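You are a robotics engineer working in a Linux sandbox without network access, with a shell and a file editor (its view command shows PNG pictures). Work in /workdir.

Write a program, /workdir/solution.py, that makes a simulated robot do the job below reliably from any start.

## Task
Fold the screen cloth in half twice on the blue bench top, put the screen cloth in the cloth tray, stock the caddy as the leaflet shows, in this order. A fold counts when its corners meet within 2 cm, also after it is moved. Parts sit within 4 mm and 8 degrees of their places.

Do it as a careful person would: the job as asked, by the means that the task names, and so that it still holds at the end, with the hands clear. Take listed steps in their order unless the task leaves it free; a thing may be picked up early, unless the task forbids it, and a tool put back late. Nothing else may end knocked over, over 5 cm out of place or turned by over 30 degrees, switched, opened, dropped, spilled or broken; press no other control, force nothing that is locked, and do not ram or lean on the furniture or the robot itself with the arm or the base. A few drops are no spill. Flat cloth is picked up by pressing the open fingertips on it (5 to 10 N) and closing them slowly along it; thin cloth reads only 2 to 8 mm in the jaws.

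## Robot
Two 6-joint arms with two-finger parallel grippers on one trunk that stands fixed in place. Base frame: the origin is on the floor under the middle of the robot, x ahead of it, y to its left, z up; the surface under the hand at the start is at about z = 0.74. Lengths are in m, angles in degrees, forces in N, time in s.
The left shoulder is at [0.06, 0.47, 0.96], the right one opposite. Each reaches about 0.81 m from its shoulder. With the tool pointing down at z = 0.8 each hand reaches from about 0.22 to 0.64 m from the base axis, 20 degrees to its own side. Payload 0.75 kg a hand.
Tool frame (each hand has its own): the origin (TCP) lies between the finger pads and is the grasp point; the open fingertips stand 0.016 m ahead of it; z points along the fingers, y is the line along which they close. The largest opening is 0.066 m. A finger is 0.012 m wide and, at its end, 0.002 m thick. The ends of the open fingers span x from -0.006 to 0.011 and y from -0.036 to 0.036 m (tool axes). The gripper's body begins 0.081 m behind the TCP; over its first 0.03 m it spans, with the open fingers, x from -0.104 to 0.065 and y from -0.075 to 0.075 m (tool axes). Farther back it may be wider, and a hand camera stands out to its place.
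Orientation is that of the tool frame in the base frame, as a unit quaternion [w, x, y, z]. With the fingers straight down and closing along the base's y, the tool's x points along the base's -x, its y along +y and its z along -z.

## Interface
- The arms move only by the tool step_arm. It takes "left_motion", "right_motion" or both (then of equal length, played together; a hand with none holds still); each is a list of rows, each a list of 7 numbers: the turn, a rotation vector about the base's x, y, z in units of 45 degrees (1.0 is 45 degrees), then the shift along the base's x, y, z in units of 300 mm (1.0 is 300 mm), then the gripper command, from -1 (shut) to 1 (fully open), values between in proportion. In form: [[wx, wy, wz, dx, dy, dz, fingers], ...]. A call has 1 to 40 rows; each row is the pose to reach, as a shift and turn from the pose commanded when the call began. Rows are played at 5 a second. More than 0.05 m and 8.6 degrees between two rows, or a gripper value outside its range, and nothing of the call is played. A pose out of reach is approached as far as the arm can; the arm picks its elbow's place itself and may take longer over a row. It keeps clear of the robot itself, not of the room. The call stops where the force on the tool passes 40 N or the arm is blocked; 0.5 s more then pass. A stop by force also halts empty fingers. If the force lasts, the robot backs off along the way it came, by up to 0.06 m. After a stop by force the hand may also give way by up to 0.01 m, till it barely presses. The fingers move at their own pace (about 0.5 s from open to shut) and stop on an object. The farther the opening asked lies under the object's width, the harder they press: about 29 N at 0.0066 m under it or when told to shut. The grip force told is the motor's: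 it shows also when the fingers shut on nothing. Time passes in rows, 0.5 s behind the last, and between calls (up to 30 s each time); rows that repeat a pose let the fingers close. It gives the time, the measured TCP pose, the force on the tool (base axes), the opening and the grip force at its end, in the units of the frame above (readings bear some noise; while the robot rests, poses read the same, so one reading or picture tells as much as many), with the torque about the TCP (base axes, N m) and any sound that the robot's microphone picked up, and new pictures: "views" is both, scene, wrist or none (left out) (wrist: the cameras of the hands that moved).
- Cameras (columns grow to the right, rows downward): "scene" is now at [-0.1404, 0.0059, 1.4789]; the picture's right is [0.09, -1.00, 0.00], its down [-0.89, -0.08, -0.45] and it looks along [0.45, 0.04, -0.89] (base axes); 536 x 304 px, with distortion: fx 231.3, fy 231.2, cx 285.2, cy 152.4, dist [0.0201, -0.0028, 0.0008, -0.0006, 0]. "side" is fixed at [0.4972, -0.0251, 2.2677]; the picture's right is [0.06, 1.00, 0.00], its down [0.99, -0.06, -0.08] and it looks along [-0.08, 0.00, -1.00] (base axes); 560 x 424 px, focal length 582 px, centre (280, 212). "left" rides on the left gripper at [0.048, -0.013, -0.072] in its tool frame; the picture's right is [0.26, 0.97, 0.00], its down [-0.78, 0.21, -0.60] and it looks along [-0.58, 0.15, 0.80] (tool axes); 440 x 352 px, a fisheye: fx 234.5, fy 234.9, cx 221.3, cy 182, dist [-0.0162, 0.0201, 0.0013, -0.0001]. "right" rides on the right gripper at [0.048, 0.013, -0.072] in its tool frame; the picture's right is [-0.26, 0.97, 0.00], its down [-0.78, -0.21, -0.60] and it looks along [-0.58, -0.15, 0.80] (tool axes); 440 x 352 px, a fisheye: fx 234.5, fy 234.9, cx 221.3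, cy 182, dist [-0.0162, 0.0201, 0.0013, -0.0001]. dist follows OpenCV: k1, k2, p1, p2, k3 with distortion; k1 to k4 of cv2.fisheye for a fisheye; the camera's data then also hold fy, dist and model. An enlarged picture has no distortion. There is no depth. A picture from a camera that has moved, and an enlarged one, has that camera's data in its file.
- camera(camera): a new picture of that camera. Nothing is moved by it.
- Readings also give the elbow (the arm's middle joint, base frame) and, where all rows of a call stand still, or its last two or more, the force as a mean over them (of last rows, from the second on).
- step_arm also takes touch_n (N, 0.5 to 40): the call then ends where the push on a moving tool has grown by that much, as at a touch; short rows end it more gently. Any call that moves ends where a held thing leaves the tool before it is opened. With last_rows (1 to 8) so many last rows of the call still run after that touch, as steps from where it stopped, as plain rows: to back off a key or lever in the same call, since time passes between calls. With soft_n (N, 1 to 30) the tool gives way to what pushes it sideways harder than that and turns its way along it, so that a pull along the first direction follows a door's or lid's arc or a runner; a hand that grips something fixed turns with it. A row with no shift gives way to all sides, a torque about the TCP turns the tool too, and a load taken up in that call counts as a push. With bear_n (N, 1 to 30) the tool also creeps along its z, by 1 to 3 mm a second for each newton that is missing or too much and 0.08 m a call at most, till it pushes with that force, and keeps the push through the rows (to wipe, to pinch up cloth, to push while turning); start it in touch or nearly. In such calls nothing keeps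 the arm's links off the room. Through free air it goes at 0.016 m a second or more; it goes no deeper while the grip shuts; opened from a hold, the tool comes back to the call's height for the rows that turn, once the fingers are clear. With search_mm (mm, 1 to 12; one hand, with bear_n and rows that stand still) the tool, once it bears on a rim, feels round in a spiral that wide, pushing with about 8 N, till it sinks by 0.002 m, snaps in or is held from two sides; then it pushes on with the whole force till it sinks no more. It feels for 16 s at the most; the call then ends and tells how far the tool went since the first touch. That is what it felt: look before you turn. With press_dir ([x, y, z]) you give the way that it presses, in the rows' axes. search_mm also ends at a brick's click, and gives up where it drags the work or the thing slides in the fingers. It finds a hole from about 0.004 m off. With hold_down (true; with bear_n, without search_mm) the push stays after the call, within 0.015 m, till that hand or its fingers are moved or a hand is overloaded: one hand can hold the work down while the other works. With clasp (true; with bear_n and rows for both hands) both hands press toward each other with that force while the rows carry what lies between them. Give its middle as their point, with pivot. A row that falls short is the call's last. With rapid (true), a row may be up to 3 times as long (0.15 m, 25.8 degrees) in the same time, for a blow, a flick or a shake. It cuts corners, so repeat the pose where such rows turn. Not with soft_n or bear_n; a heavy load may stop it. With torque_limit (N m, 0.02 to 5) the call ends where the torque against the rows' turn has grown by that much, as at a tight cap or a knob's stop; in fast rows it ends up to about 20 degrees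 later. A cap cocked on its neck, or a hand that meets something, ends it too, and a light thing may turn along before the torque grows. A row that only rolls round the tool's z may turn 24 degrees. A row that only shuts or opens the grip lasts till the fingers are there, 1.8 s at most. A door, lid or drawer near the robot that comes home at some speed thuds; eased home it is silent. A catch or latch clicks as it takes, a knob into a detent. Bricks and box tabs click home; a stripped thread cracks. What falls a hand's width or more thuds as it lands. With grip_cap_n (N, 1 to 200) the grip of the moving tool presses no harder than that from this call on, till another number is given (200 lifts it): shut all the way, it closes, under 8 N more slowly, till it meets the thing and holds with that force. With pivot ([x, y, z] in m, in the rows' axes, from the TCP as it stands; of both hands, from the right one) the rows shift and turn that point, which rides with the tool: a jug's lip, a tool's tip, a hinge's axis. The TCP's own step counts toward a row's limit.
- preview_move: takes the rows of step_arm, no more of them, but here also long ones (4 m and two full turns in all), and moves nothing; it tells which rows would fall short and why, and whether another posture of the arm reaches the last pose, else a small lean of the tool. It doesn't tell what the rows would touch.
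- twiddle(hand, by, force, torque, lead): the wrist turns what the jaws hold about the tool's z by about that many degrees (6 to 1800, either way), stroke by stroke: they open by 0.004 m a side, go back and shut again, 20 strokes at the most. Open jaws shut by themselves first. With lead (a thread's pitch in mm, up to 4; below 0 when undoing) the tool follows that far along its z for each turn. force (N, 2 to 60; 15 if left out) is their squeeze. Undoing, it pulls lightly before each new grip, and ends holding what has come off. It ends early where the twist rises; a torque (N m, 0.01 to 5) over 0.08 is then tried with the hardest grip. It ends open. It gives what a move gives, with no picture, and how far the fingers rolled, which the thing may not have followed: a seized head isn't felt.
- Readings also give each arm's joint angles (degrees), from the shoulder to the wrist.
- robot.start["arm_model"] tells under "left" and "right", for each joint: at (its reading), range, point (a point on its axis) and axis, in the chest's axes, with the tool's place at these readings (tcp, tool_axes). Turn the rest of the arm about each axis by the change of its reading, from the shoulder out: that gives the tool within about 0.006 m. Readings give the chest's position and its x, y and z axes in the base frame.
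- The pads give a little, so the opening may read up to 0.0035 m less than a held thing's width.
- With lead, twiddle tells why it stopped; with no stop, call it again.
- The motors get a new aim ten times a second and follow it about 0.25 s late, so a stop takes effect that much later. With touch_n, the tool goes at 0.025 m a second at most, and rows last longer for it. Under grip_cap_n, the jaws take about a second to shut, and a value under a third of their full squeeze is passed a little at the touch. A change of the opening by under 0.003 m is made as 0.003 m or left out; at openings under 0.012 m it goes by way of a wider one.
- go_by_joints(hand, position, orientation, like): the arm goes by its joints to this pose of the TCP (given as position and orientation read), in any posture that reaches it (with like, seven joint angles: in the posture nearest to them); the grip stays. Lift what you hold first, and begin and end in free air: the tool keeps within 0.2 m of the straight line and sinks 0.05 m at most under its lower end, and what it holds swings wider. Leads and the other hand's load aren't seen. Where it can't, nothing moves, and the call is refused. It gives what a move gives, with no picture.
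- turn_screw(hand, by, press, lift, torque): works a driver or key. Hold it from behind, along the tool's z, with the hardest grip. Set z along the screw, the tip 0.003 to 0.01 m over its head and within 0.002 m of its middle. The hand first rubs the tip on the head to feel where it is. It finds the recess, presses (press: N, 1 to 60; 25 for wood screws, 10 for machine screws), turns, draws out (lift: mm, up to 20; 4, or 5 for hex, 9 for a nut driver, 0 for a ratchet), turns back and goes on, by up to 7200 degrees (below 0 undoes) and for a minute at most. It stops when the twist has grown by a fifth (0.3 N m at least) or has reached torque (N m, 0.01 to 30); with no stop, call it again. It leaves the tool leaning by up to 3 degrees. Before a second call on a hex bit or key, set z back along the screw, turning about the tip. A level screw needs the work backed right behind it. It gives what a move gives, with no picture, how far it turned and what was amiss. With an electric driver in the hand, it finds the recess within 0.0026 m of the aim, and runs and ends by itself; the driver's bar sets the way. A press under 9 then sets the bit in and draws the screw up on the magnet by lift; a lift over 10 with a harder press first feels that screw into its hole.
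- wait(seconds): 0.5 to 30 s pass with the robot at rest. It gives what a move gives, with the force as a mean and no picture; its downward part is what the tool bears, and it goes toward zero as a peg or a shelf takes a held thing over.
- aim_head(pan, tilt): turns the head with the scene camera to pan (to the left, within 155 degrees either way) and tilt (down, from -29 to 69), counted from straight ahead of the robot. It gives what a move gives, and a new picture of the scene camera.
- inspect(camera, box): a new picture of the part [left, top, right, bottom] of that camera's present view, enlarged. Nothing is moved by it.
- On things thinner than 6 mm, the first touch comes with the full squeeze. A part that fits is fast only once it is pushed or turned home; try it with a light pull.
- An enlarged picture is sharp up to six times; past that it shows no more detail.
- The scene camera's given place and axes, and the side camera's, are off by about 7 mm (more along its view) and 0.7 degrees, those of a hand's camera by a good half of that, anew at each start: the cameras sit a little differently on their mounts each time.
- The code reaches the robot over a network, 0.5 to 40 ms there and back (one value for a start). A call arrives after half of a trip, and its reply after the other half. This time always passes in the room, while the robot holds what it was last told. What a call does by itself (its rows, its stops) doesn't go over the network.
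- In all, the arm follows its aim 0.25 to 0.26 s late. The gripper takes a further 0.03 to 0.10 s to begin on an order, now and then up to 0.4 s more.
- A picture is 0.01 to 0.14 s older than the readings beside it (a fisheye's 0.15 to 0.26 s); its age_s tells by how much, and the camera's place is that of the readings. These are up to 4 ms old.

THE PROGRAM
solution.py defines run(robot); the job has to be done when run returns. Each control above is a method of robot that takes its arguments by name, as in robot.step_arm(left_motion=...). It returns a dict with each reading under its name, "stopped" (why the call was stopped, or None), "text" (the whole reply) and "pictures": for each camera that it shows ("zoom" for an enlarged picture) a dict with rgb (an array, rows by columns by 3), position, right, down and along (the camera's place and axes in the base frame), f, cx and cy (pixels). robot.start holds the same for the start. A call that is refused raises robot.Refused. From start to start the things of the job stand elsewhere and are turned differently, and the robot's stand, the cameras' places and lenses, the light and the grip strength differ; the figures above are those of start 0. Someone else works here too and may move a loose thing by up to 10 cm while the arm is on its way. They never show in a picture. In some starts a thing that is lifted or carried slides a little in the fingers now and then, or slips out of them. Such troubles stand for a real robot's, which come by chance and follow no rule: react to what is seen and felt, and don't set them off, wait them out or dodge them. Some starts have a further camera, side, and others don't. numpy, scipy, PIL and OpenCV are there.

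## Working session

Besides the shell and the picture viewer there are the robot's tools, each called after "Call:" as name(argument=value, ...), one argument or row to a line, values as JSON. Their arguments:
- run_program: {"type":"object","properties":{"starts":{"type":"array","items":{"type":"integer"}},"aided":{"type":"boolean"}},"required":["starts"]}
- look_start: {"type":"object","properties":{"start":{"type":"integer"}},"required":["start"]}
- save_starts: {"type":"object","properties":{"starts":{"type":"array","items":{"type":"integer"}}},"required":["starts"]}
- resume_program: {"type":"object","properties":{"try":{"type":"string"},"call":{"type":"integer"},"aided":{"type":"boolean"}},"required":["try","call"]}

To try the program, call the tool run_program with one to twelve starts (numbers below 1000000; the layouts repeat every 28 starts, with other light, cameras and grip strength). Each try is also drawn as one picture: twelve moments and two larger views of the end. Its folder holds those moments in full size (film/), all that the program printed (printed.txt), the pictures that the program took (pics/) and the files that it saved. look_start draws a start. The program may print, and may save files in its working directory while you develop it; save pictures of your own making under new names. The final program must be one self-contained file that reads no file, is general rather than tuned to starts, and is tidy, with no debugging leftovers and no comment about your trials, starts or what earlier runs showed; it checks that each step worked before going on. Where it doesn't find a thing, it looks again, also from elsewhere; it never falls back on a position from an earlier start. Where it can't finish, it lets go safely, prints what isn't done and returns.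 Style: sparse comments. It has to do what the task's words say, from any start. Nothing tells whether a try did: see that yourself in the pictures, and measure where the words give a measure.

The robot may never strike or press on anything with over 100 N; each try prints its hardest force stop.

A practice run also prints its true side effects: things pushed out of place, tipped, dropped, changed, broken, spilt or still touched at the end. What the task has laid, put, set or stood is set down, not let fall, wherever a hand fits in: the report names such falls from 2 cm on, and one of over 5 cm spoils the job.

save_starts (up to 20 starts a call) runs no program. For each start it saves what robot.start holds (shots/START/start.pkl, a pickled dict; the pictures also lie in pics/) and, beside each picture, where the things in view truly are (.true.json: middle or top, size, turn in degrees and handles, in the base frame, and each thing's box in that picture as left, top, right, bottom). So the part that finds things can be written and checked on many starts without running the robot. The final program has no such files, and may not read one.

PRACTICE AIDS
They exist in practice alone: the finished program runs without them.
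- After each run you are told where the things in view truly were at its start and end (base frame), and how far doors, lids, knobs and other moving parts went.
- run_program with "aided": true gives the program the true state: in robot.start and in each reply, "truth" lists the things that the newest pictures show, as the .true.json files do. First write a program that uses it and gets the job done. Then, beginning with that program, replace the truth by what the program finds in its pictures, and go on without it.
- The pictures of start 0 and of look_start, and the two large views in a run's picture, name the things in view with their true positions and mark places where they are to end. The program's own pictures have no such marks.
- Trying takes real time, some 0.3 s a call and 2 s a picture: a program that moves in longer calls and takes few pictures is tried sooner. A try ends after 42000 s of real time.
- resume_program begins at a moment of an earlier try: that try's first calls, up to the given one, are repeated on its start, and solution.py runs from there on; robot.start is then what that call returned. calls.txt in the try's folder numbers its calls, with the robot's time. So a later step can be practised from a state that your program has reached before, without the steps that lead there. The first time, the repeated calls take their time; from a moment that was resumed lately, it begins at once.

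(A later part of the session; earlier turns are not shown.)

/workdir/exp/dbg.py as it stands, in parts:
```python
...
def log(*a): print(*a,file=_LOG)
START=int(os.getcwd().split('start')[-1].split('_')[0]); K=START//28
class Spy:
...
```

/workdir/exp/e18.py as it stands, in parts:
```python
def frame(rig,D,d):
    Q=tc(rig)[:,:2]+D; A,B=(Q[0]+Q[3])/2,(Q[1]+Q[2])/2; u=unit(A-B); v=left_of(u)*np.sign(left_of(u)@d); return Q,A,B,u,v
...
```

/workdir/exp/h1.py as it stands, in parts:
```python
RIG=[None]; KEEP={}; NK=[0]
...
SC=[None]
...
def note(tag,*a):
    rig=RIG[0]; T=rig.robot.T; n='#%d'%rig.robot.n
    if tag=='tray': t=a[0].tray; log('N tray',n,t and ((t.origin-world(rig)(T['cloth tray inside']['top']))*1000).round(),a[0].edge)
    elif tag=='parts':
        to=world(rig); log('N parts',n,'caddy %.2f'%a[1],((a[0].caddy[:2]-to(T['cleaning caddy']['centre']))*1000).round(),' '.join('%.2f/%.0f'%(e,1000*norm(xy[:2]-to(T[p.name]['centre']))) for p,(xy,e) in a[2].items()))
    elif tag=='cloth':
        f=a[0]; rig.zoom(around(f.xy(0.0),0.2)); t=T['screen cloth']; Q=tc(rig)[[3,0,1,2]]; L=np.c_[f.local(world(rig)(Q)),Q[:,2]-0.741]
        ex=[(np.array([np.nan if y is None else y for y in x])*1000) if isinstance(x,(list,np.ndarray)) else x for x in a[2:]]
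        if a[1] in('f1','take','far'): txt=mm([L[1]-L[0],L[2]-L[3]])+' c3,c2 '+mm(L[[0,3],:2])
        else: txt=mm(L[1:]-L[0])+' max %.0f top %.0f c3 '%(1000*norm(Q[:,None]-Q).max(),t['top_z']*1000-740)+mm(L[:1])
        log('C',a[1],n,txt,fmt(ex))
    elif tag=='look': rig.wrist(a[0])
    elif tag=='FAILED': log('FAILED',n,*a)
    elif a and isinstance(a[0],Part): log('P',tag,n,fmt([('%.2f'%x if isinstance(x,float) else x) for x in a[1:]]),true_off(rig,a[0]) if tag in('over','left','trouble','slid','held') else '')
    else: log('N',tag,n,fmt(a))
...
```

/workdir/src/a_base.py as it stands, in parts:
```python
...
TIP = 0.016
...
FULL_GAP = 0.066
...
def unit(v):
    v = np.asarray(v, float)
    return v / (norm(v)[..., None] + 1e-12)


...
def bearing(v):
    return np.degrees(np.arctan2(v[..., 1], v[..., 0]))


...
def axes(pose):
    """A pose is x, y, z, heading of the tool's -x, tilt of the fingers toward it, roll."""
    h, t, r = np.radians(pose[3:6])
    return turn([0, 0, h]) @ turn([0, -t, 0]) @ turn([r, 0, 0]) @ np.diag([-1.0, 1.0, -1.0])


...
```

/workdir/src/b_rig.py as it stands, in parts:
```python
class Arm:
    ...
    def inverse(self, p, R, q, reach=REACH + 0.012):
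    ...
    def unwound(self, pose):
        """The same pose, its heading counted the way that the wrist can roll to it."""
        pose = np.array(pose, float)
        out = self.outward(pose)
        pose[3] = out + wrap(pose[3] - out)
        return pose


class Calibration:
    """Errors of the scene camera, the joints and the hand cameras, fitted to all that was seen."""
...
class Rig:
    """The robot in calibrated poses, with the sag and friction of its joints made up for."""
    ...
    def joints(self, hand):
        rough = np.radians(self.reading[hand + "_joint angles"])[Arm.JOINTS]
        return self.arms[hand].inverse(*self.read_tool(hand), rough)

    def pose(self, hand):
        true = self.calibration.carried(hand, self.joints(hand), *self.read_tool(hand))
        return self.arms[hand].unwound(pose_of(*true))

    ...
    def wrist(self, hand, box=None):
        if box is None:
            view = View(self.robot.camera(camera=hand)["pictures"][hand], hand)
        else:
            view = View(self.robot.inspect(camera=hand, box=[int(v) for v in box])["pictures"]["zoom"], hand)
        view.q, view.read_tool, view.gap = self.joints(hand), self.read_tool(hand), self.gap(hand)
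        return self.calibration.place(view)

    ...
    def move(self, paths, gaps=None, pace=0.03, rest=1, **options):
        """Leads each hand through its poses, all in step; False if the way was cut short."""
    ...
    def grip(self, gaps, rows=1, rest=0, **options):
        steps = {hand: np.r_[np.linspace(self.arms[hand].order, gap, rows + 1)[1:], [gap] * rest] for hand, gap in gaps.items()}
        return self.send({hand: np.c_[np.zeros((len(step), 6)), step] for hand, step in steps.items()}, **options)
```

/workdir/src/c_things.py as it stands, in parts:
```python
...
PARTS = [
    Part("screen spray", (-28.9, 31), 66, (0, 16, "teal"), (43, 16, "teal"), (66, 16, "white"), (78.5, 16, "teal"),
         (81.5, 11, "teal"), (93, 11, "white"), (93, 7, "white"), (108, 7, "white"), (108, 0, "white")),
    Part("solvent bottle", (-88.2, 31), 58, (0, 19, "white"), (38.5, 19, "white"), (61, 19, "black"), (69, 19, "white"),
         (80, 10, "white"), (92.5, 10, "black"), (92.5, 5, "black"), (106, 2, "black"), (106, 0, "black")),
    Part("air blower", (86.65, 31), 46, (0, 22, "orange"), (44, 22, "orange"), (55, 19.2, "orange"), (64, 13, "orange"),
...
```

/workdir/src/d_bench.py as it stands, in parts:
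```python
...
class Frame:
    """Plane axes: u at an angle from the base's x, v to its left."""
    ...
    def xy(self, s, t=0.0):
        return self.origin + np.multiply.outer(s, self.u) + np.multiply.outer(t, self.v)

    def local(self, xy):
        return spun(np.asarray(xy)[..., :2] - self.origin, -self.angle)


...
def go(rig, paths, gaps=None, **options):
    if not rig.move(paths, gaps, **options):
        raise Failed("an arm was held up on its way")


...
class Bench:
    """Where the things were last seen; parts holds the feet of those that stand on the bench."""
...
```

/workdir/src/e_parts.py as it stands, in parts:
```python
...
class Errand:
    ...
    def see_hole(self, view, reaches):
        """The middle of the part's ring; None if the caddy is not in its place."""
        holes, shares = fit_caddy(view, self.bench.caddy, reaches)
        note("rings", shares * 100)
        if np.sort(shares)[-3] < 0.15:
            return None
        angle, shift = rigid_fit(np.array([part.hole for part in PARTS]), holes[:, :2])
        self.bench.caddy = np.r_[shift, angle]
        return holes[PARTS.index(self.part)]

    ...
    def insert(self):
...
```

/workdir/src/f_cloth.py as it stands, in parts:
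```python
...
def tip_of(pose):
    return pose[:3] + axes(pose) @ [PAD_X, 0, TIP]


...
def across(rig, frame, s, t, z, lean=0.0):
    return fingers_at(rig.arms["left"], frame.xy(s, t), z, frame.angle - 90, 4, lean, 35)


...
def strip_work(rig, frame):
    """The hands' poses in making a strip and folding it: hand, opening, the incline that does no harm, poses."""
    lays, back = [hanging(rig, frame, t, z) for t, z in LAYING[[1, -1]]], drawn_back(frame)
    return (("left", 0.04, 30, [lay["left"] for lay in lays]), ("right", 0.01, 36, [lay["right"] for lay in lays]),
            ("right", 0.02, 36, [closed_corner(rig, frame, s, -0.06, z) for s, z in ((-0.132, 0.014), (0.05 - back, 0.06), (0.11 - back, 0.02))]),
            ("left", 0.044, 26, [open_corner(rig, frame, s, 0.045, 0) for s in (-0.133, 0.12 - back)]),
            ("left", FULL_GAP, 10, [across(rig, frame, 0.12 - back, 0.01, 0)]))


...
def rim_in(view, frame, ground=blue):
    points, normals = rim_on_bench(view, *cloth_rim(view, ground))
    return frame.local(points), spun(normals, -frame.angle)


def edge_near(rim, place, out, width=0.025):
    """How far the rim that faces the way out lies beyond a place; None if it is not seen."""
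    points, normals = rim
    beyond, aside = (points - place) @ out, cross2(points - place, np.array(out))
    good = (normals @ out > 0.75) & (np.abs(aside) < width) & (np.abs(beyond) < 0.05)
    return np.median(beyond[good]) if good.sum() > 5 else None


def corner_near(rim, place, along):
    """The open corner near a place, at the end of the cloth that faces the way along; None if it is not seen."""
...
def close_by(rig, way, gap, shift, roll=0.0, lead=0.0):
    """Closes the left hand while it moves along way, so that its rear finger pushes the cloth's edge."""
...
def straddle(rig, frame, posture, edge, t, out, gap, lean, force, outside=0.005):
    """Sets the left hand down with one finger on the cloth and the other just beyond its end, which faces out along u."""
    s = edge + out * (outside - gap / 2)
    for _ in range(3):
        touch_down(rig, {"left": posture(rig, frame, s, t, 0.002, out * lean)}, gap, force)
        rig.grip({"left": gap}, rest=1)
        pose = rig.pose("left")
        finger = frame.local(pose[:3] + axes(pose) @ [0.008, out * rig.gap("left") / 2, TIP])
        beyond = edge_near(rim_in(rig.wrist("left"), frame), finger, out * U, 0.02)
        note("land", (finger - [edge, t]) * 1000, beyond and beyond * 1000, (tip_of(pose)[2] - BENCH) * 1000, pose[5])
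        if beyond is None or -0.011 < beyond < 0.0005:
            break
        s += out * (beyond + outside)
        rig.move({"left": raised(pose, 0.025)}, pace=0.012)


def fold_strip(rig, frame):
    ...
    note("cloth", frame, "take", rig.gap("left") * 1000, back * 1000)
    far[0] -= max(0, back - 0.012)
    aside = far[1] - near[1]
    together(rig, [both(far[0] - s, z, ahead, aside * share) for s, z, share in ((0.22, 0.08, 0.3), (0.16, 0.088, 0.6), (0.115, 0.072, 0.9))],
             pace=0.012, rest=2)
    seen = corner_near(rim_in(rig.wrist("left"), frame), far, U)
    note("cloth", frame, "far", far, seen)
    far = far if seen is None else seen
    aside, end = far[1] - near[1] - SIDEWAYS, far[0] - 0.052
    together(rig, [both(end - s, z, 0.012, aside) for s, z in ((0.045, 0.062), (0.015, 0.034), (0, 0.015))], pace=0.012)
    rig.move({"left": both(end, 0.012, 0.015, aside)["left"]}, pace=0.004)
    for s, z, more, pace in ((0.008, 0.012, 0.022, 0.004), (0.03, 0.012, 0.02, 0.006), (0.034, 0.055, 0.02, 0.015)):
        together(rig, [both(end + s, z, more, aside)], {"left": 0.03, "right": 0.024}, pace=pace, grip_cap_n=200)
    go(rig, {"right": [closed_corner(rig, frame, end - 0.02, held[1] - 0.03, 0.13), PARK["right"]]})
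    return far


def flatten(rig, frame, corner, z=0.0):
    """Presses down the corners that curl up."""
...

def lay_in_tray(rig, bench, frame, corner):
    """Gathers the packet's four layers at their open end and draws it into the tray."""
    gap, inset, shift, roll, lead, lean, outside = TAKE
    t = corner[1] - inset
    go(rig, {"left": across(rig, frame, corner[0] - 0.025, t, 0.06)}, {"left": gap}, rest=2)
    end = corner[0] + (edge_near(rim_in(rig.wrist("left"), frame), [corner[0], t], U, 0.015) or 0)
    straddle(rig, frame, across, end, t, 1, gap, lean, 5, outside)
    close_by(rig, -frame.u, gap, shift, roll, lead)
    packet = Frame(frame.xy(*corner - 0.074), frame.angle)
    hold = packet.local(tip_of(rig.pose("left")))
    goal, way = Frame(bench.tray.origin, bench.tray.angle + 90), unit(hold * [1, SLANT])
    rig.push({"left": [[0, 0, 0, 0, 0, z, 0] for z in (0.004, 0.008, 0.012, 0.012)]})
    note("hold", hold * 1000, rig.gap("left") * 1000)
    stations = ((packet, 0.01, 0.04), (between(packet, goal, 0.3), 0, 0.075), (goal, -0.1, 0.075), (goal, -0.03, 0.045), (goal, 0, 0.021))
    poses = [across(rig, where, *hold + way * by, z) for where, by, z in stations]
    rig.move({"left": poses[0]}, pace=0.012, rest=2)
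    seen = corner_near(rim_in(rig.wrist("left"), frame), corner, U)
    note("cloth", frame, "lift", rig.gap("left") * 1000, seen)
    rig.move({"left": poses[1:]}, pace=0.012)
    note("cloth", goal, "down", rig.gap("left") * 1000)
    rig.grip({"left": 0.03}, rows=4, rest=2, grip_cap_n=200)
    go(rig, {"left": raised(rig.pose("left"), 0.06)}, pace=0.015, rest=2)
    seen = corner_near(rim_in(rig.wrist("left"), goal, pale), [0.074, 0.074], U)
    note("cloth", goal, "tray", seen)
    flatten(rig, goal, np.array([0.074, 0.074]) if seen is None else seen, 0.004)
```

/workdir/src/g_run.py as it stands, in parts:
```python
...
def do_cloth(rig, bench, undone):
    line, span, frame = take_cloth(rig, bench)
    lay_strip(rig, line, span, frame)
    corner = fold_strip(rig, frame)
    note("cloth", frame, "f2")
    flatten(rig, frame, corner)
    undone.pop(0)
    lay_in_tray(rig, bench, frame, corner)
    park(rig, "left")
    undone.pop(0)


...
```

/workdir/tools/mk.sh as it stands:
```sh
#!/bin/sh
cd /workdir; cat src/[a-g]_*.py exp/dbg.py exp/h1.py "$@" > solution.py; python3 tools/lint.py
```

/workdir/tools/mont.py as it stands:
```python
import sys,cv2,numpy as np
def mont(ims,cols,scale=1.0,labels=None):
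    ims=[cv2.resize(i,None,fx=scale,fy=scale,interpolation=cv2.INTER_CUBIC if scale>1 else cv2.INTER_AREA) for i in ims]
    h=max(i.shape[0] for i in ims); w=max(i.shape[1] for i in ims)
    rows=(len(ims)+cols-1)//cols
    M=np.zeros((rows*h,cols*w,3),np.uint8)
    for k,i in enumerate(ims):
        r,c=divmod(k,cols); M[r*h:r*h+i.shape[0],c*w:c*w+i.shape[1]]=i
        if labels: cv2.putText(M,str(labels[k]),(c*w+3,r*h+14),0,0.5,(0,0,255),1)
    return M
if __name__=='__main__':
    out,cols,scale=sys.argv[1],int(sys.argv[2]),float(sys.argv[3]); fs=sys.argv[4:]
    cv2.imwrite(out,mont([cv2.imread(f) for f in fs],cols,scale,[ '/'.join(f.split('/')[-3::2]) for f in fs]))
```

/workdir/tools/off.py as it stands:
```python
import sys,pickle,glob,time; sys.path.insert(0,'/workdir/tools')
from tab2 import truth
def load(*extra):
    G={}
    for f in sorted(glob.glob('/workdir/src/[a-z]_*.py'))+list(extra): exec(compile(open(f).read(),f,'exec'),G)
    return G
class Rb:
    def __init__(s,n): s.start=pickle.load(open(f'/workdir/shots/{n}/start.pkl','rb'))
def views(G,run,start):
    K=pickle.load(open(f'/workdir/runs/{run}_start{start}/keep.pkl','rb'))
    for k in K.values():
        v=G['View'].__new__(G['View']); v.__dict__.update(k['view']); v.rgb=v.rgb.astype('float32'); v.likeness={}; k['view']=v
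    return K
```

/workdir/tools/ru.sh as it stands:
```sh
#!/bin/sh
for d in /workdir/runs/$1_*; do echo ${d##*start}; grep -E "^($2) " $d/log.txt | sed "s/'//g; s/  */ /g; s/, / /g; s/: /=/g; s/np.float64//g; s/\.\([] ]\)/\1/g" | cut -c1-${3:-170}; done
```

View /tmp/m.png

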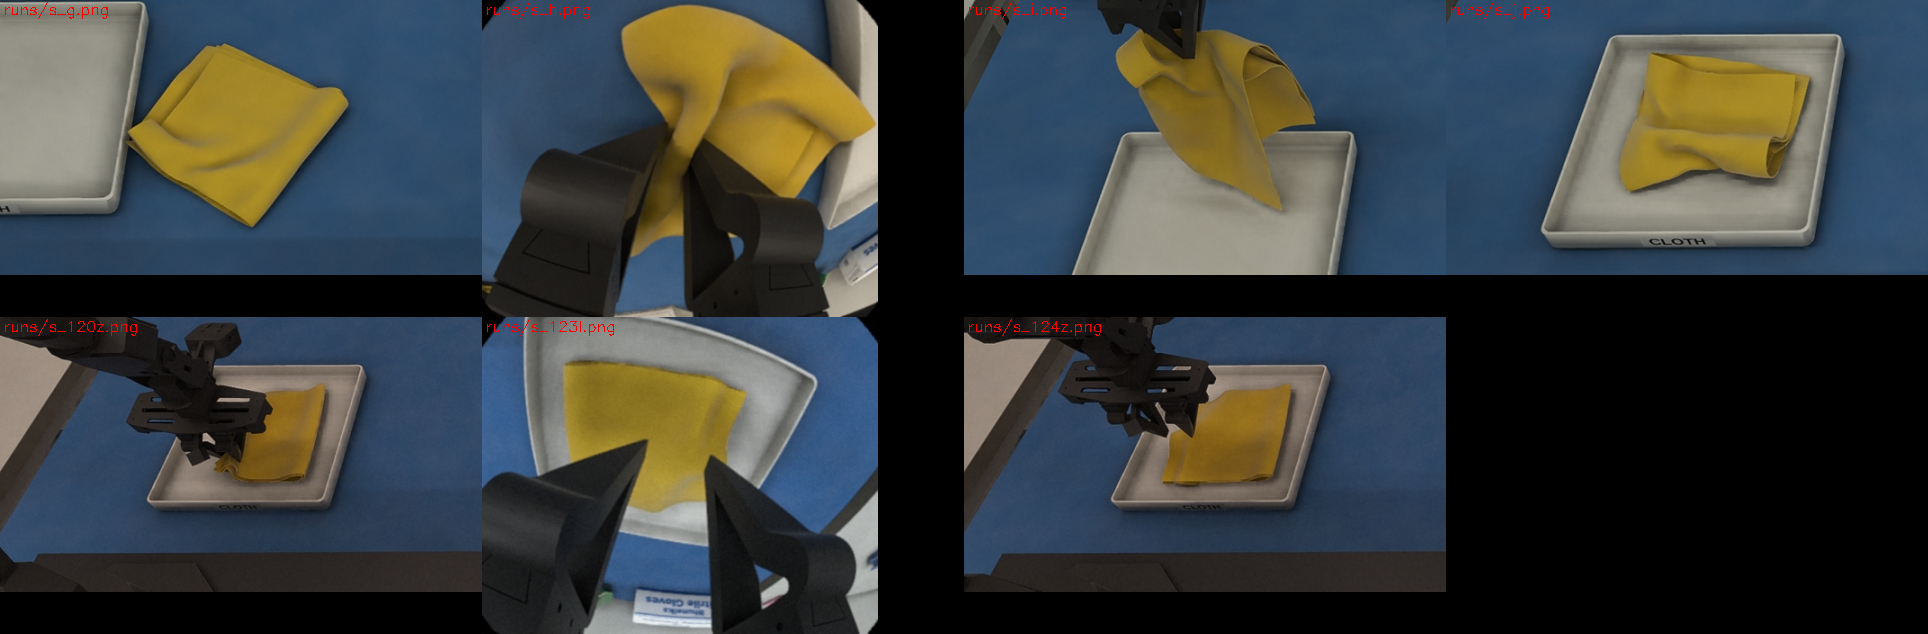

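```bash
cd /workdir && cp src/f_cloth.py old/f_cloth_050.py
python - <<'E'
def sub(f,a,b,n=1):
    s=open(f).read(); assert s.count(a)>=1,(f,a); open(f,'w').write(s.replace(a,b) if n==0 else s.replace(a,b,n))
def between(f,a,b,new):
    s=open(f).read(); i=s.index(a); j=s.index(b,i) if b else len(s); open(f,'w').write(s[:i]+new+s[j:])
sub('src/e_parts.py','np.sort(shares)[-3] < 0.15','np.sort(shares)[-2] < 0.2')
f='src/f_cloth.py'
sub(f,'frame.angle - 90, 4, lean, 35)','frame.angle + 90, 0, -lean, 35)')
sub(f,'("left", FULL_GAP, 10, [across(rig, frame, 0.12 - back, 0.01, 0)]))','("left", 0.04, 10, [across(rig, frame, s - back, t, 0) for s, t in ((0.15, 0.06), (0.02, 0.01))]))')
sub(f,'finger = frame.local(pose[:3] + axes(pose) @ [0.008, out * rig.gap("left") / 2, TIP])',
 'finger = max((frame.local(pose[:3] + axes(pose) @ [0.008, side * rig.gap("left") / 2, TIP]) for side in (-1, 1)), key=lambda at_: out * at_[0])')
sub(f,'if beyond is None or -0.011 < beyond < 0.0005:','if beyond is None or abs(beyond + outside) < 0.0055:')
sub(f,'far[0] - 0.052','far[0] - 0.054')
between(f,'def lay_in_tray',None,'''def trailing(packet, goal, share):
    """The packet's frame on its way to the goal, drawn crease first, so that its open end follows without skidding."""
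    points = np.array([packet.xy(0.074), packet.xy(0.074 - CURVE[0]), goal.xy(0.074 + CURVE[1]), goal.xy(0.074)])
    while len(points) > 2:
        points = points[:-1] + share * np.diff(points, axis=0)
    way = points[0] - points[1]
    return Frame(points[0] - share * way - 0.074 * unit(way), bearing(way))


def lay_in_tray(rig, bench, frame, corner):
    """Takes the packet by its last crease and draws it into the tray."""
    gap, inset, shift, roll, lean, outside = TAKE
    t = corner[1] - inset
    go(rig, {"left": across(rig, frame, corner[0] - 0.138, t, 0.06)}, {"left": gap}, rest=2)
    crease = corner[0] - 0.146 - (edge_near(rim_in(rig.wrist("left"), frame), [corner[0] - 0.146, t], -U, 0.02) or 0)
    note("crease", (crease - corner[0]) * 1000)
    straddle(rig, frame, across, crease, t, -1, gap, lean, 5, outside)
    note("cloth", frame, "land")
    close_by(rig, frame.u, gap, shift, roll)
    packet, goal = Frame(frame.xy(*corner - 0.074), frame.angle), Frame(bench.tray.origin, bench.tray.angle - 90)
    hold = packet.local(tip_of(rig.pose("left")))
    note("look", "left")
    note("cloth", frame, "hold", hold, rig.gap("left") * 1000)
    poses = [across(rig, trailing(packet, goal, share), hold[0] + 0.4 * max(0, z - 0.02), hold[1], z, -LEAN * min(1, 3 * share)) for share, z in HEIGHTS]
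    rig.move({"left": poses[:4]}, pace=0.012)
    note("cloth", trailing(packet, goal, HEIGHTS[3][0]), "mid", rig.gap("left") * 1000)
    rig.move({"left": poses[4:]}, pace=0.012)
    note("cloth", goal, "down", rig.gap("left") * 1000)
    rig.grip({"left": 0.02}, rows=2, rest=1, grip_cap_n=200)
    go(rig, {"left": [across(rig, goal, hold[0] - s, hold[1], z, -LEAN) for s, z in ((0.022, 0.028), (0.035, 0.07))]}, {"left": 0.036}, pace=0.008)
    go(rig, {"left": across(rig, goal, 0.04, 0.06, 0.09)}, {"left": 0.04}, rest=2)
    seen = corner_near(rim_in(rig.wrist("left"), goal, pale), [0.074, 0.074], U)
    note("cloth", goal, "tray", seen)
    flatten(rig, goal, np.array([0.074, 0.074]) if seen is None else seen, 0.004)
''')
sub('src/g_run.py','''    undone.pop(0)
    lay_in_tray''','''    note("save", "packet", bench, frame, corner)
    undone.pop(0)
    lay_in_tray''')
f='exp/h1.py'
sub(f,"    elif tag=='look'","    elif tag=='save': save(*a)\n    elif tag=='look'")
open(f,'a').write('''def plain(o):
    if isinstance(o,Part): return ('Part',o.name)
    if isinstance(o,(View,Frame,Arm)): return (type(o).__name__,{k:({} if k=='likeness' else v) for k,v in o.__dict__.items()})
    return ('raw',o)
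def unplain(o):
    if o[0]=='Part': return [p for p in PARTS if p.name==o[1]][0]
    if o[0]=='raw': return o[1]
    x=globals()[o[0]].__new__(globals()[o[0]]); x.__dict__.update(o[1]); return x
def save(tag,b,*more):
    rig=RIG[0]; rig.grip({'left':rig.arms['left'].order}); log('SAVE',tag,rig.robot.n)
    pickle.dump(dict(x=rig.calibration.x,arms={h:plain(a) for h,a in rig.arms.items()},whole=plain(rig.whole),head=rig.head,reading={k:v for k,v in rig.reading.items() if k!='pictures'},T=rig.robot.T,sc=(plain(SC[0][0]),SC[0][1]),
      parts={p.name:f for p,f in b.parts.items()},seated=[p.name for p in b.seated],caddy=b.caddy,tray=plain(b.tray),edge=b.edge,more=[plain(m) for m in more]),open('state_%s.pkl'%tag,'wb'))
def restore(robot,tag):
    import glob
    d=pickle.load(open(sorted(glob.glob('/workdir/runs/*_start%d/state_%s.pkl'%(START,tag)))[0],'rb')); rig=RIG[0]=Rig.__new__(Rig); rig.robot=Spy(robot); rig.robot.T=d['T']
    rig.arms={h:unplain(a) for h,a in d['arms'].items()}; rig.calibration=Calibration(rig.arms); rig.calibration.x=d['x']; rig.whole=unplain(d['whole']); rig.head=d['head']; rig.reading=d['reading']; SC[0]=unplain(d['sc'][0]),d['sc'][1]
    b=Bench(rig); P={p.name:p for p in PARTS}; b.parts={P[n]:f for n,f in d['parts'].items()}; b.seated=[P[n] for n in d['seated']]; b.caddy=d['caddy']; b.tray=unplain(d['tray']); b.edge=d['edge']
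    return rig,b,*[unplain(m) for m in d['more']]
''')
E
cat > exp/e42.py <<'E'
SIDEWAYS=0.002; TAP=(0.009,0.012); CURVE=(0.07,0.09); LEAN=25
HEIGHTS=[(0.01,0.012),(0.06,0.035),(0.18,0.058),(0.32,0.066),(0.46,0.066),(0.6,0.066),(0.74,0.062),(0.88,0.042),(1,0.022)]
TAKE=[(0.04,0.065,0.018,1,5,0.009),(0.04,0.045,0.018,1,5,0.009)][START%2]
E
tools/mk.sh exp/e42.py; python - <<'E'
import sys; sys.path.insert(0,'/workdir/tools')
from off import *; G=load(); exec(open('/workdir/exp/e42.py').read().replace('START','0'),G); globals().update(G)
np.set_printoptions(precision=3,suppress=True,linewidth=200)
rig=Rig(Rb(10)); a=rig.arms['left']
for pk,go_ in ((Frame((0.46,0.085),-3),Frame((0.435,0.31),-90)),(Frame((0.43,0.13),20),Frame((0.385,0.51),-90))):
  q=rig.joints('left')
  for sh,z in HEIGHTS:
    f=trailing(pk,go_,sh); p=a.unwound(across(rig,f,-0.044+0.4*max(0,z-.02),0.01,z,-LEAN*min(1,3*sh))); 
    if sh==0.01:
        p0=rig.pose('left')
        for k in np.linspace(0,1,20): pp=p0+(p-p0)*k; q=a.inverse(pp[:3],axes(pp),q)
    q=a.inverse(p[:3],axes(p),q); print(f.xy(0.074),round(f.angle),p,np.degrees(q).round())
E
```

```text
[0.532 0.081] -4 [ 0.415  0.102  0.768 86.016 -0.    -0.75 ] [ 46.  45.  77.  -1.  57. 132.]
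[0.522 0.082] -9 [ 0.412  0.113  0.791 80.859 -0.    -4.5  ] [ 46.  40.  83.  -3.  53. 129.]
[0.5   0.089] -23 [  0.407   0.142   0.814  67.119  -0.    -13.5  ] [ 46.  29.  99.  -8.  40. 118.]
[0.479 0.101] -40 [  0.406   0.179   0.821  50.122  -0.    -24.   ] [ 40.  21. 115.  -0.  20.  90.]
[0.462 0.12 ] -55 [  0.413   0.215   0.821  34.551  -0.    -25.   ] [ 31.  19. 118.  28.  22.  41.]
[0.45  0.144] -68 [  0.422   0.247   0.821  21.924   0.    -25.   ] [ 24.  20. 118.  37.  29.  15.]
[0.441 0.172] -78 [  0.431   0.28    0.817  12.261  -0.    -25.   ] [ 17.  21. 116.  38.  36.  -1.]
[0.436 0.205] -85 [  0.439   0.322   0.797   4.929  -0.    -25.   ] [ 10.  25. 114.  39.  41. -15.]
[0.435 0.236] -90 [  0.448   0.36    0.777   0.     -0.    -25.   ] [  4.  30. 111.  38.  44. -25.]
[0.498 0.155] 16 [  0.38    0.134   0.768 106.358  -0.     -0.75 ] [ 47.  38.  91.  -1.  50. 153.]
[0.488 0.153] -3 [ 0.375  0.172  0.791 86.959 -0.    -4.5  ] [ 45.  30. 103.  -4.  44. 135.]
[0.466 0.163] -41 [  0.393   0.243   0.814  49.439  -0.    -13.5  ] [ 33.  18. 118.   3.  30.  80.]
[0.443 0.194] -61 [  0.402   0.293   0.821  29.423  -0.    -24.   ] [ 19.  14. 127.  38.  26.  16.]
[0.423 0.238] -70 [  0.398   0.343   0.821  20.087  -0.    -25.   ] [  9.  14. 128.  43.  33.  -7.]
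[0.406 0.291] -76 [  0.392   0.398   0.821  14.458  -0.    -25.   ] [ -2.  13. 129.  40.  39. -19.]
[0.394 0.347] -80 [  0.388   0.455   0.817  10.103  -0.    -25.   ] [-12.  15. 127.  36.  45. -30.]
[0.387 0.399] -84 [  0.389   0.516   0.797   5.6    -0.    -25.   ] [-22.  22. 122.  32.  49. -40.]
[0.385 0.436] -90 [  0.398   0.56    0.777   0.     -0.    -25.   ] [-27.  29. 113.  28.  53. -47.]
```

Call:
run_program(
  starts=[74,75,76,77],
  aided=true,
)

```text
start 74: the program ran to its end; ended at 456 s after 294 calls; force stops 0; side effects: none; picture: runs/051_start74/film.png
truly, at the start (base frame, m): screen cloth middle [0.49, 0.107, 0.741], its own corners [[0.336, 0.251, 0.741], [0.345, -0.047, 0.741], [0.644, -0.032, 0.742], [0.632, 0.256, 0.741]], 100% lying open; blue bench top top [0.585, 0.075, 0.74], turned -90.0 degrees; cloth tray inside top [0.435, 0.41, 0.744], turned -90.0 degrees; cleaning caddy middle [0.569, -0.259, 0.754], turned -99.0 degrees; solvent bottle middle [0.334, -0.463, 0.793], turned -127.0 degrees; screen spray middle [0.4, -0.434, 0.794], turned -120.0 degrees; finger cot tube middle [0.354, -0.286, 0.775], turned -148.0 degrees; air blower middle [0.296, -0.357, 0.794], turned 49.0 degrees; swab tube middle [0.342, -0.114, 0.783], turned -29.0 degrees; lens brush middle [0.455, -0.205, 0.78], turned 36.0 degrees; inspection torch middle [0.454, -0.121, 0.782], turned -91.0 degrees; sticker tub middle [0.39, -0.174, 0.769], turned -39.0 degrees; cloth tray middle [0.435, 0.41, 0.752], turned -90.0 degrees
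truly, at the end (base frame, m): screen cloth middle [0.433, 0.4, 0.748], its own corners [[0.507, 0.331, 0.746], [0.506, 0.332, 0.757], [0.507, 0.352, 0.761], [0.502, 0.332, 0.745]], 27% lying open; blue bench top top [0.585, 0.075, 0.74], turned -90.0 degrees; cloth tray inside top [0.435, 0.41, 0.744], turned -90.0 degrees; cleaning caddy middle [0.569, -0.259, 0.754], turned -99.0 degrees; solvent bottle middle [0.613, -0.178, 0.798], turned 169.0 degrees; screen spray middle [0.604, -0.236, 0.799], turned -101.0 degrees; finger cot tube middle [0.596, -0.289, 0.78], turned -125.0 degrees; air blower middle [0.586, -0.35, 0.799], turned 33.0 degrees; swab tube middle [0.549, -0.167, 0.788], turned -48.0 degrees; lens brush middle [0.54, -0.225, 0.785], turned 60.0 degrees; inspection torch middle [0.532, -0.278, 0.787], turned -109.0 degrees; sticker tub middle [0.523, -0.339, 0.774], turned -65.0 degrees; cloth tray middle [0.435, 0.41, 0.752], turned -90.0 degrees; red lead middle [0.392, -0.865, 0.742]; red power plug middle [0.54, -0.83, 0.745], turned -90.0 degrees

start 75: the program ran to its end; ended at 407 s after 254 calls; force stops 0; side effects: none; picture: runs/051_start75/film.png
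truly, at the start (base frame, m): screen cloth middle [0.407, 0.12, 0.741], its own corners [[0.243, 0.253, 0.741], [0.273, -0.043, 0.741], [0.57, -0.008, 0.742], [0.539, 0.279, 0.741]], 100% lying open; blue bench top top [0.585, 0.075, 0.74], turned -90.0 degrees; cloth tray inside top [0.435, 0.41, 0.744], turned -90.0 degrees; cleaning caddy middle [0.554, -0.308, 0.754], turned -65.0 degrees; solvent bottle middle [0.398, -0.307, 0.793], turned 50.0 degrees; screen spray middle [0.264, -0.337, 0.794], turned -171.0 degrees; finger cot tube middle [0.329, -0.388, 0.775], turned 166.0 degrees; air blower middle [0.293, -0.264, 0.794], turned 148.0 degrees; swab tube middle [0.291, -0.1, 0.783], turned -156.0 degrees; lens brush middle [0.447, -0.135, 0.78], turned -152.0 degrees; inspection torch middle [0.368, -0.442, 0.782], turned 43.0 degrees; sticker tub middle [0.385, -0.114, 0.769], turned -142.0 degrees; cloth tray middle [0.435, 0.41, 0.752], turned -90.0 degrees; leaflet middle [0.774, -0.225, 0.873], turned -90.0 degrees
truly, at the end (base frame, m): screen cloth middle [0.442, 0.387, 0.748], its own corners [[0.527, 0.331, 0.747], [0.523, 0.328, 0.751], [0.524, 0.35, 0.758], [0.523, 0.334, 0.745]], 27% lying open; blue bench top top [0.585, 0.075, 0.74], turned -90.0 degrees; cloth tray inside top [0.435, 0.41, 0.744], turned -90.0 degrees; cleaning caddy middle [0.554, -0.308, 0.754], turned -65.0 degrees; solvent bottle middle [0.544, -0.215, 0.798], turned 103.0 degrees; screen spray middle [0.568, -0.268, 0.799], turned 177.0 degrees; finger cot tube middle [0.592, -0.317, 0.78], turned 105.0 degrees; air blower middle [0.618, -0.373, 0.799], turned 116.0 degrees; swab tube middle [0.486, -0.243, 0.788], turned 174.0 degrees; lens brush middle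 [0.51, -0.297, 0.785], turned 120.0 degrees; inspection torch middle [0.533, -0.344, 0.787], turned 54.0 degrees; sticker tub middle [0.56, -0.399, 0.774], turned -161.0 degrees; cloth tray middle [0.435, 0.41, 0.752], turned -90.0 degrees; red lead middle [0.392, -0.865, 0.742]; red power plug middle [0.54, -0.83, 0.745], turned -90.0 degrees

start 76: the program ran to its end; ended at 312 s after 188 calls; force stops 0; side effects: none; picture: runs/051_start76/film.png
truly, at the start (base frame, m): screen cloth middle [0.37, 0.07, 0.741], its own corners [[0.224, 0.223, 0.741], [0.217, -0.075, 0.741], [0.515, -0.077, 0.742], [0.52, 0.211, 0.741]], 100% lying open; blue bench top top [0.535, 0.025, 0.74], turned -90.0 degrees; cloth tray inside top [0.385, 0.36, 0.744], turned -90.0 degrees; cleaning caddy middle [0.467, -0.262, 0.754], turned 93.0 degrees; solvent bottle middle [0.257, -0.424, 0.793], turned 174.0 degrees; screen spray middle [0.313, -0.15, 0.794], turned 85.0 degrees; finger cot tube middle [0.232, -0.357, 0.775], turned 167.0 degrees; air blower middle [0.338, -0.209, 0.794], turned -83.0 degrees; swab tube middle [0.231, -0.295, 0.783], turned 140.0 degrees; lens brush middle [0.286, -0.298, 0.78], turned 160.0 degrees; inspection torch middle [0.346, -0.378, 0.782], turned -127.0 degrees; sticker tub middle [0.342, -0.321, 0.769], turned -13.0 degrees; leaflet middle [0.695, -0.257, 0.873], turned -85.0 degrees; cloth tray middle [0.385, 0.36, 0.752], turned -90.0 degrees
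truly, at the end (base frame, m): screen cloth middle [0.38, 0.349, 0.748], its own corners [[0.447, 0.273, 0.746], [0.447, 0.274, 0.755], [0.45, 0.293, 0.762], [0.442, 0.275, 0.745]], 27% lying open; blue bench top top [0.535, 0.025, 0.74], turned -90.0 degrees; cloth tray inside top [0.385, 0.36, 0.744], turned -90.0 degrees; cleaning caddy middle [0.467, -0.262, 0.754], turned 93.0 degrees; solvent bottle middle [0.431, -0.364, 0.806], turned -122.0 degrees; screen spray middle [0.438, -0.293, 0.799], turned 79.0 degrees; finger cot tube middle [0.232, -0.357, 0.775], turned 167.0 degrees; air blower middle [0.338, -0.209, 0.794], turned -83.0 degrees; swab tube middle [0.231, -0.295, 0.783], turned 140.0 degrees; lens brush middle [0.286, -0.298, 0.78], turned 160.0 degrees; inspection torch middle [0.346, -0.378, 0.782], turned -127.0 degrees; sticker tub middle [0.342, -0.321, 0.769], turned -13.0 degrees; cloth tray middle [0.385, 0.36, 0.752], turned -90.0 degrees; red lead middle [0.342, -0.915, 0.742]; red power plug middle [0.49, -0.88, 0.745], turned -90.0 degrees
Stopped: an arm was held up on its way. Not done: stocking the solvent bottle, stocking the air blower, stocking the finger cot tube, stocking the sticker tub, stocking the inspection torch, stocking the lens brush, stocking the swab tube.

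start 77: the program ran to its end; ended at 476 s after 286 calls; force stops 0; side effects: none; picture: runs/051_start77/film.png
truly, at the start (base frame, m): screen cloth middle [0.412, 0.213, 0.741], its own corners [[0.248, 0.346, 0.741], [0.278, 0.05, 0.741], [0.575, 0.085, 0.742], [0.544, 0.372, 0.741]], 100% lying open; blue bench top top [0.535, 0.175, 0.74], turned -90.0 degrees; cloth tray inside top [0.385, 0.51, 0.744], turned -90.0 degrees; cleaning caddy middle [0.525, -0.125, 0.754], turned -81.0 degrees; solvent bottle middle [0.397, -0.008, 0.793], turned 28.0 degrees; screen spray middle [0.332, -0.146, 0.794], turned 57.0 degrees; finger cot tube middle [0.352, -0.213, 0.775], turned 65.0 degrees; air blower middle [0.218, -0.168, 0.794], turned -100.0 degrees; swab tube middle [0.283, -0.286, 0.783], turned 72.0 degrees; lens brush middle [0.307, -0.069, 0.78], turned -36.0 degrees; inspection torch middle [0.294, -0.206, 0.782], turned -155.0 degrees; sticker tub middle [0.247, -0.035, 0.769], turned 18.0 degrees; cloth tray middle [0.385, 0.51, 0.752], turned -90.0 degrees; leaflet middle [0.728, -0.11, 0.873], turned -92.0 degrees
truly, at the end (base frame, m): screen cloth middle [0.391, 0.499, 0.749], its own corners [[0.477, 0.445, 0.745], [0.476, 0.445, 0.755], [0.476, 0.473, 0.758], [0.466, 0.443, 0.745]], 26% lying open; blue bench top top [0.535, 0.175, 0.74], turned -90.0 degrees; cloth tray inside top [0.385, 0.51, 0.744], turned -90.0 degrees; cleaning caddy middle [0.525, -0.125, 0.754], turned -81.0 degrees; solvent bottle middle [0.543, -0.032, 0.798], turned -53.0 degrees; screen spray middle [0.551, -0.092, 0.799], turned 35.0 degrees; finger cot tube middle [0.559, -0.145, 0.78], turned 117.0 degrees; air blower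 middle [0.568, -0.207, 0.799], turned 104.0 degrees; swab tube middle [0.478, -0.043, 0.788], turned 108.0 degrees; lens brush middle [0.486, -0.103, 0.785], turned -14.0 degrees; inspection torch middle [0.496, -0.155, 0.787], turned -167.0 degrees; sticker tub middle [0.505, -0.216, 0.774], turned 31.0 degrees; cloth tray middle [0.385, 0.51, 0.752], turned -90.0 degrees; red lead middle [0.342, -0.765, 0.742]; red power plug middle [0.49, -0.73, 0.745], turned -90.0 degrees; red usb plug middle [0.488, -0.8, 0.744], turned -90.0 degrees
```

```bash
cd /workdir && tools/ru.sh 051 'R|SAVE|C (f1|f2|tap|land|hold|mid|down|tray)|N (land|crease)|P trouble|FAILED|STOP|SHORT' 130
```

```text
74
C f1 #74 (2 7 1) (1 2 2) c3,c2 (142 66) (-156 64) [-154.6 67 ] [147.8 73.3] [nan 1]
N land #82 [-4.1 2.1] None 5.1 2.9
C f2 #95 (-1 7 1) (-5 5 17) (-13 5 18) max 23 top 19 c3 (72 89 0) 
C tap #102 (-0 7 0) (0 5 12) (-11 5 16) max 20 top 17 c3 (72 89 0) 
SAVE packet 104
N crease #106 -147.6
N land #111 [-10 -4.7] -10.5 3.0 -5.1
C land #111 (-0 7 0) (0 5 12) (-11 5 16) max 20 top 17 c3 (72 89 0) 
C hold #114 (-1 7 1) (-1 6 12) (-21 8 16) max 27 top 21 c3 (72 89 0) [-51.1 4.8] 3.0
C mid #116 (1 7 1) (0 4 12) (-17 7 15) max 24 top 79 c3 (70 59 0) 3.0
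C down #118 (1 6 1) (0 5 12) (-20 6 16) max 26 top 36 c3 (76 62 4) 3.0
C tray #123 (2 6 1) (0 5 12) (-20 6 16) max 27 top 25 c3 (76 62 4) [79.8 72.4]
C tap #129 (1 5 1) (0 4 12) (-20 5 16) max 26 top 25 c3 (77 66 4) 
R cloth max 26 xy 21 off (-2 -10 4) | parts ok ok ok ok ok ok ok ok
75
C f1 #58 (6 3 2) (4 4 2) c3,c2 (146 62) (-151 63) [-150.5 68.1] [154 66.4] [nan 6.8]
N land #66 [-5.1 4 ] -5.3 4.1 2.8
C f2 #79 (1 5 1) (4 -2 12) (-6 -6 22) max 25 top 23 c3 (74 72 0) 
C tap #85 (1 5 1) (6 -1 7) (1 -2 13) max 14 top 19 c3 (74 72 0) 
SAVE packet 87
N crease #89 -144.4
N land #94 [-8 -5.6] -8.0 2.8 -5.5
C land #94 (1 5 1) (6 -1 7) (1 -2 13) max 14 top 17 c3 (74 72 0) 
C hold #97 (0 5 1) (3 0 7) (-8 0 13) max 16 top 25 c3 (74 72 0) [-47.4 26 ] 10.0
C mid #99 (1 4 1) (5 -1 7) (-11 1 10) max 17 top 86 c3 (69 78 0) 9.2
C down #101 (3 3 2) (5 -1 7) (-17 0 13) max 23 top 44 c3 (74 86 4) 9.0
C tray #106 (3 3 2) (5 -1 7) (-16 0 13) max 22 top 29 c3 (74 86 4) [85.7 90 ]
C tap #114 (3 4 2) (6 -0 6) (-16 1 13) max 23 top 29 c3 (75 88 4) 
R cloth max 23 xy 22 off (7 -23 4) | parts ok ok ok ok ok ok ok ok
76
C f1 #54 (3 6 1) (1 2 2) c3,c2 (147 60) (-150 67) [-149.2 69.8] [152.1 67 ] [nan 7.2]
N land #62 [-4.1 3.1] None 4.1 3.0
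C f2 #75 (0 7 1) (2 7 13) (-5 3 20) max 21 top 21 c3 (88 65 0) 
C tap #82 (0 7 2) (4 7 9) (1 4 16) max 16 top 20 c3 (88 65 0) 
SAVE packet 84
N crease #86 -143.8
N land #91 [-10.6 -4.3] -10.9 1.8 -4.9
C land #91 (0 7 2) (4 7 9) (1 4 16) max 16 top 22 c3 (88 65 0) 
C hold #94 (0 7 1) (1 6 10) (-7 3 16) max 18 top 38 c3 (87 65 0) [-48 4.2] 4.6
C mid #96 (1 6 1) (2 5 10) (-9 7 10) max 15 top 91 c3 (77 59 0) 3.4
C down #98 (1 5 1) (-0 4 10) (-20 7 17) max 27 top 53 c3 (83 58 4) 3.4
C tray #103 (2 4 1) (-0 4 10) (-19 7 17) max 27 top 24 c3 (83 58 4) [83.8 70.5]
C tap #111 (2 5 1) (1 5 10) (-18 8 17) max 26 top 24 c3 (83 57 4) 
P trouble #139 the solvent bottle is not between the fingers true [-183.7 -72.3] z-29 t0
P trouble #149 the solvent bottle is not between the fingers true [-183.7 -72.3] z-29 t0
P trouble #159 the solvent bottle is not between the fingers true [-183.7 -73.3] z-29 t1
STOP call 182 stopped in row 4 (right hand)=the held thing left the tool; the commanded pose is now the measured one
P trouble #182 an arm was held up on its way true [ -9.7 -12.3] z-21 t22
FAILED #184 an arm was held up on its way
R cloth max 26 xy 20 off (-5 -11 4) | parts ok true [ -9.7 -12.3] z-21 t21 true [-93.5 -31.9] z-29 t0 true [-202.7 -118.7] z-29 t0
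77
C f1 #75 (5 8 0) (4 3 2) c3,c2 (142 61) (-156 62) [-154.1 66.9] [148.1 70.7] [nan 1.9]
N land #84 [-5.3 3.7] -6.3 1.9 2.8
C f2 #97 (-1 11 0) (-6 8 16) (-15 5 18) max 24 top 33 c3 (67 84 0) 
C tap #105 (-1 11 0) (-2 9 11) (-10 6 14) max 18 top 33 c3 (67 84 0) 
SAVE packet 107
N crease #109 -148.5
N land #115 [-9 -4.9] -9.0 0.6 -5.2
C land #115 (-1 11 0) (-2 9 11) (-10 6 14) max 18 top 34 c3 (67 84 0) 
C hold #118 (-1 11 0) (-2 9 12) (-17 10 14) max 24 top 32 c3 (67 84 0) [-51 27.5] 9.4
C mid #120 (0 10 0) (0 8 11) (-18 11 11) max 24 top 85 c3 (72 65 0) 8.5
C down #122 (-1 10 0) (-3 9 10) (-31 10 13) max 35 top 45 c3 (65 79 4) 3.2
C tray #127 (-1 10 0) (-2 9 10) (-30 10 13) max 34 top 37 c3 (65 79 4) [68.8 92.3]
C tap #134 (-2 11 0) (-2 10 10) (-30 10 13) max 34 top 37 c3 (65 80 4) 
R cloth max 34 xy 32 off (6 -11 5) | parts ok ok ok ok ok ok ok ok
```

```bash
cd /workdir && python tools/mont.py /tmp/m.png 4 0.9 runs/051_start74/s_{114l,115z,117z,119z}.png runs/051_start75/s_{097l,098z,100z,102z}.png runs/051_start76/s_{094l,095z,097z,099z}.png runs/051_start77/s_{118l,119z,121z,123z}.png
```

```text
(no output)
```

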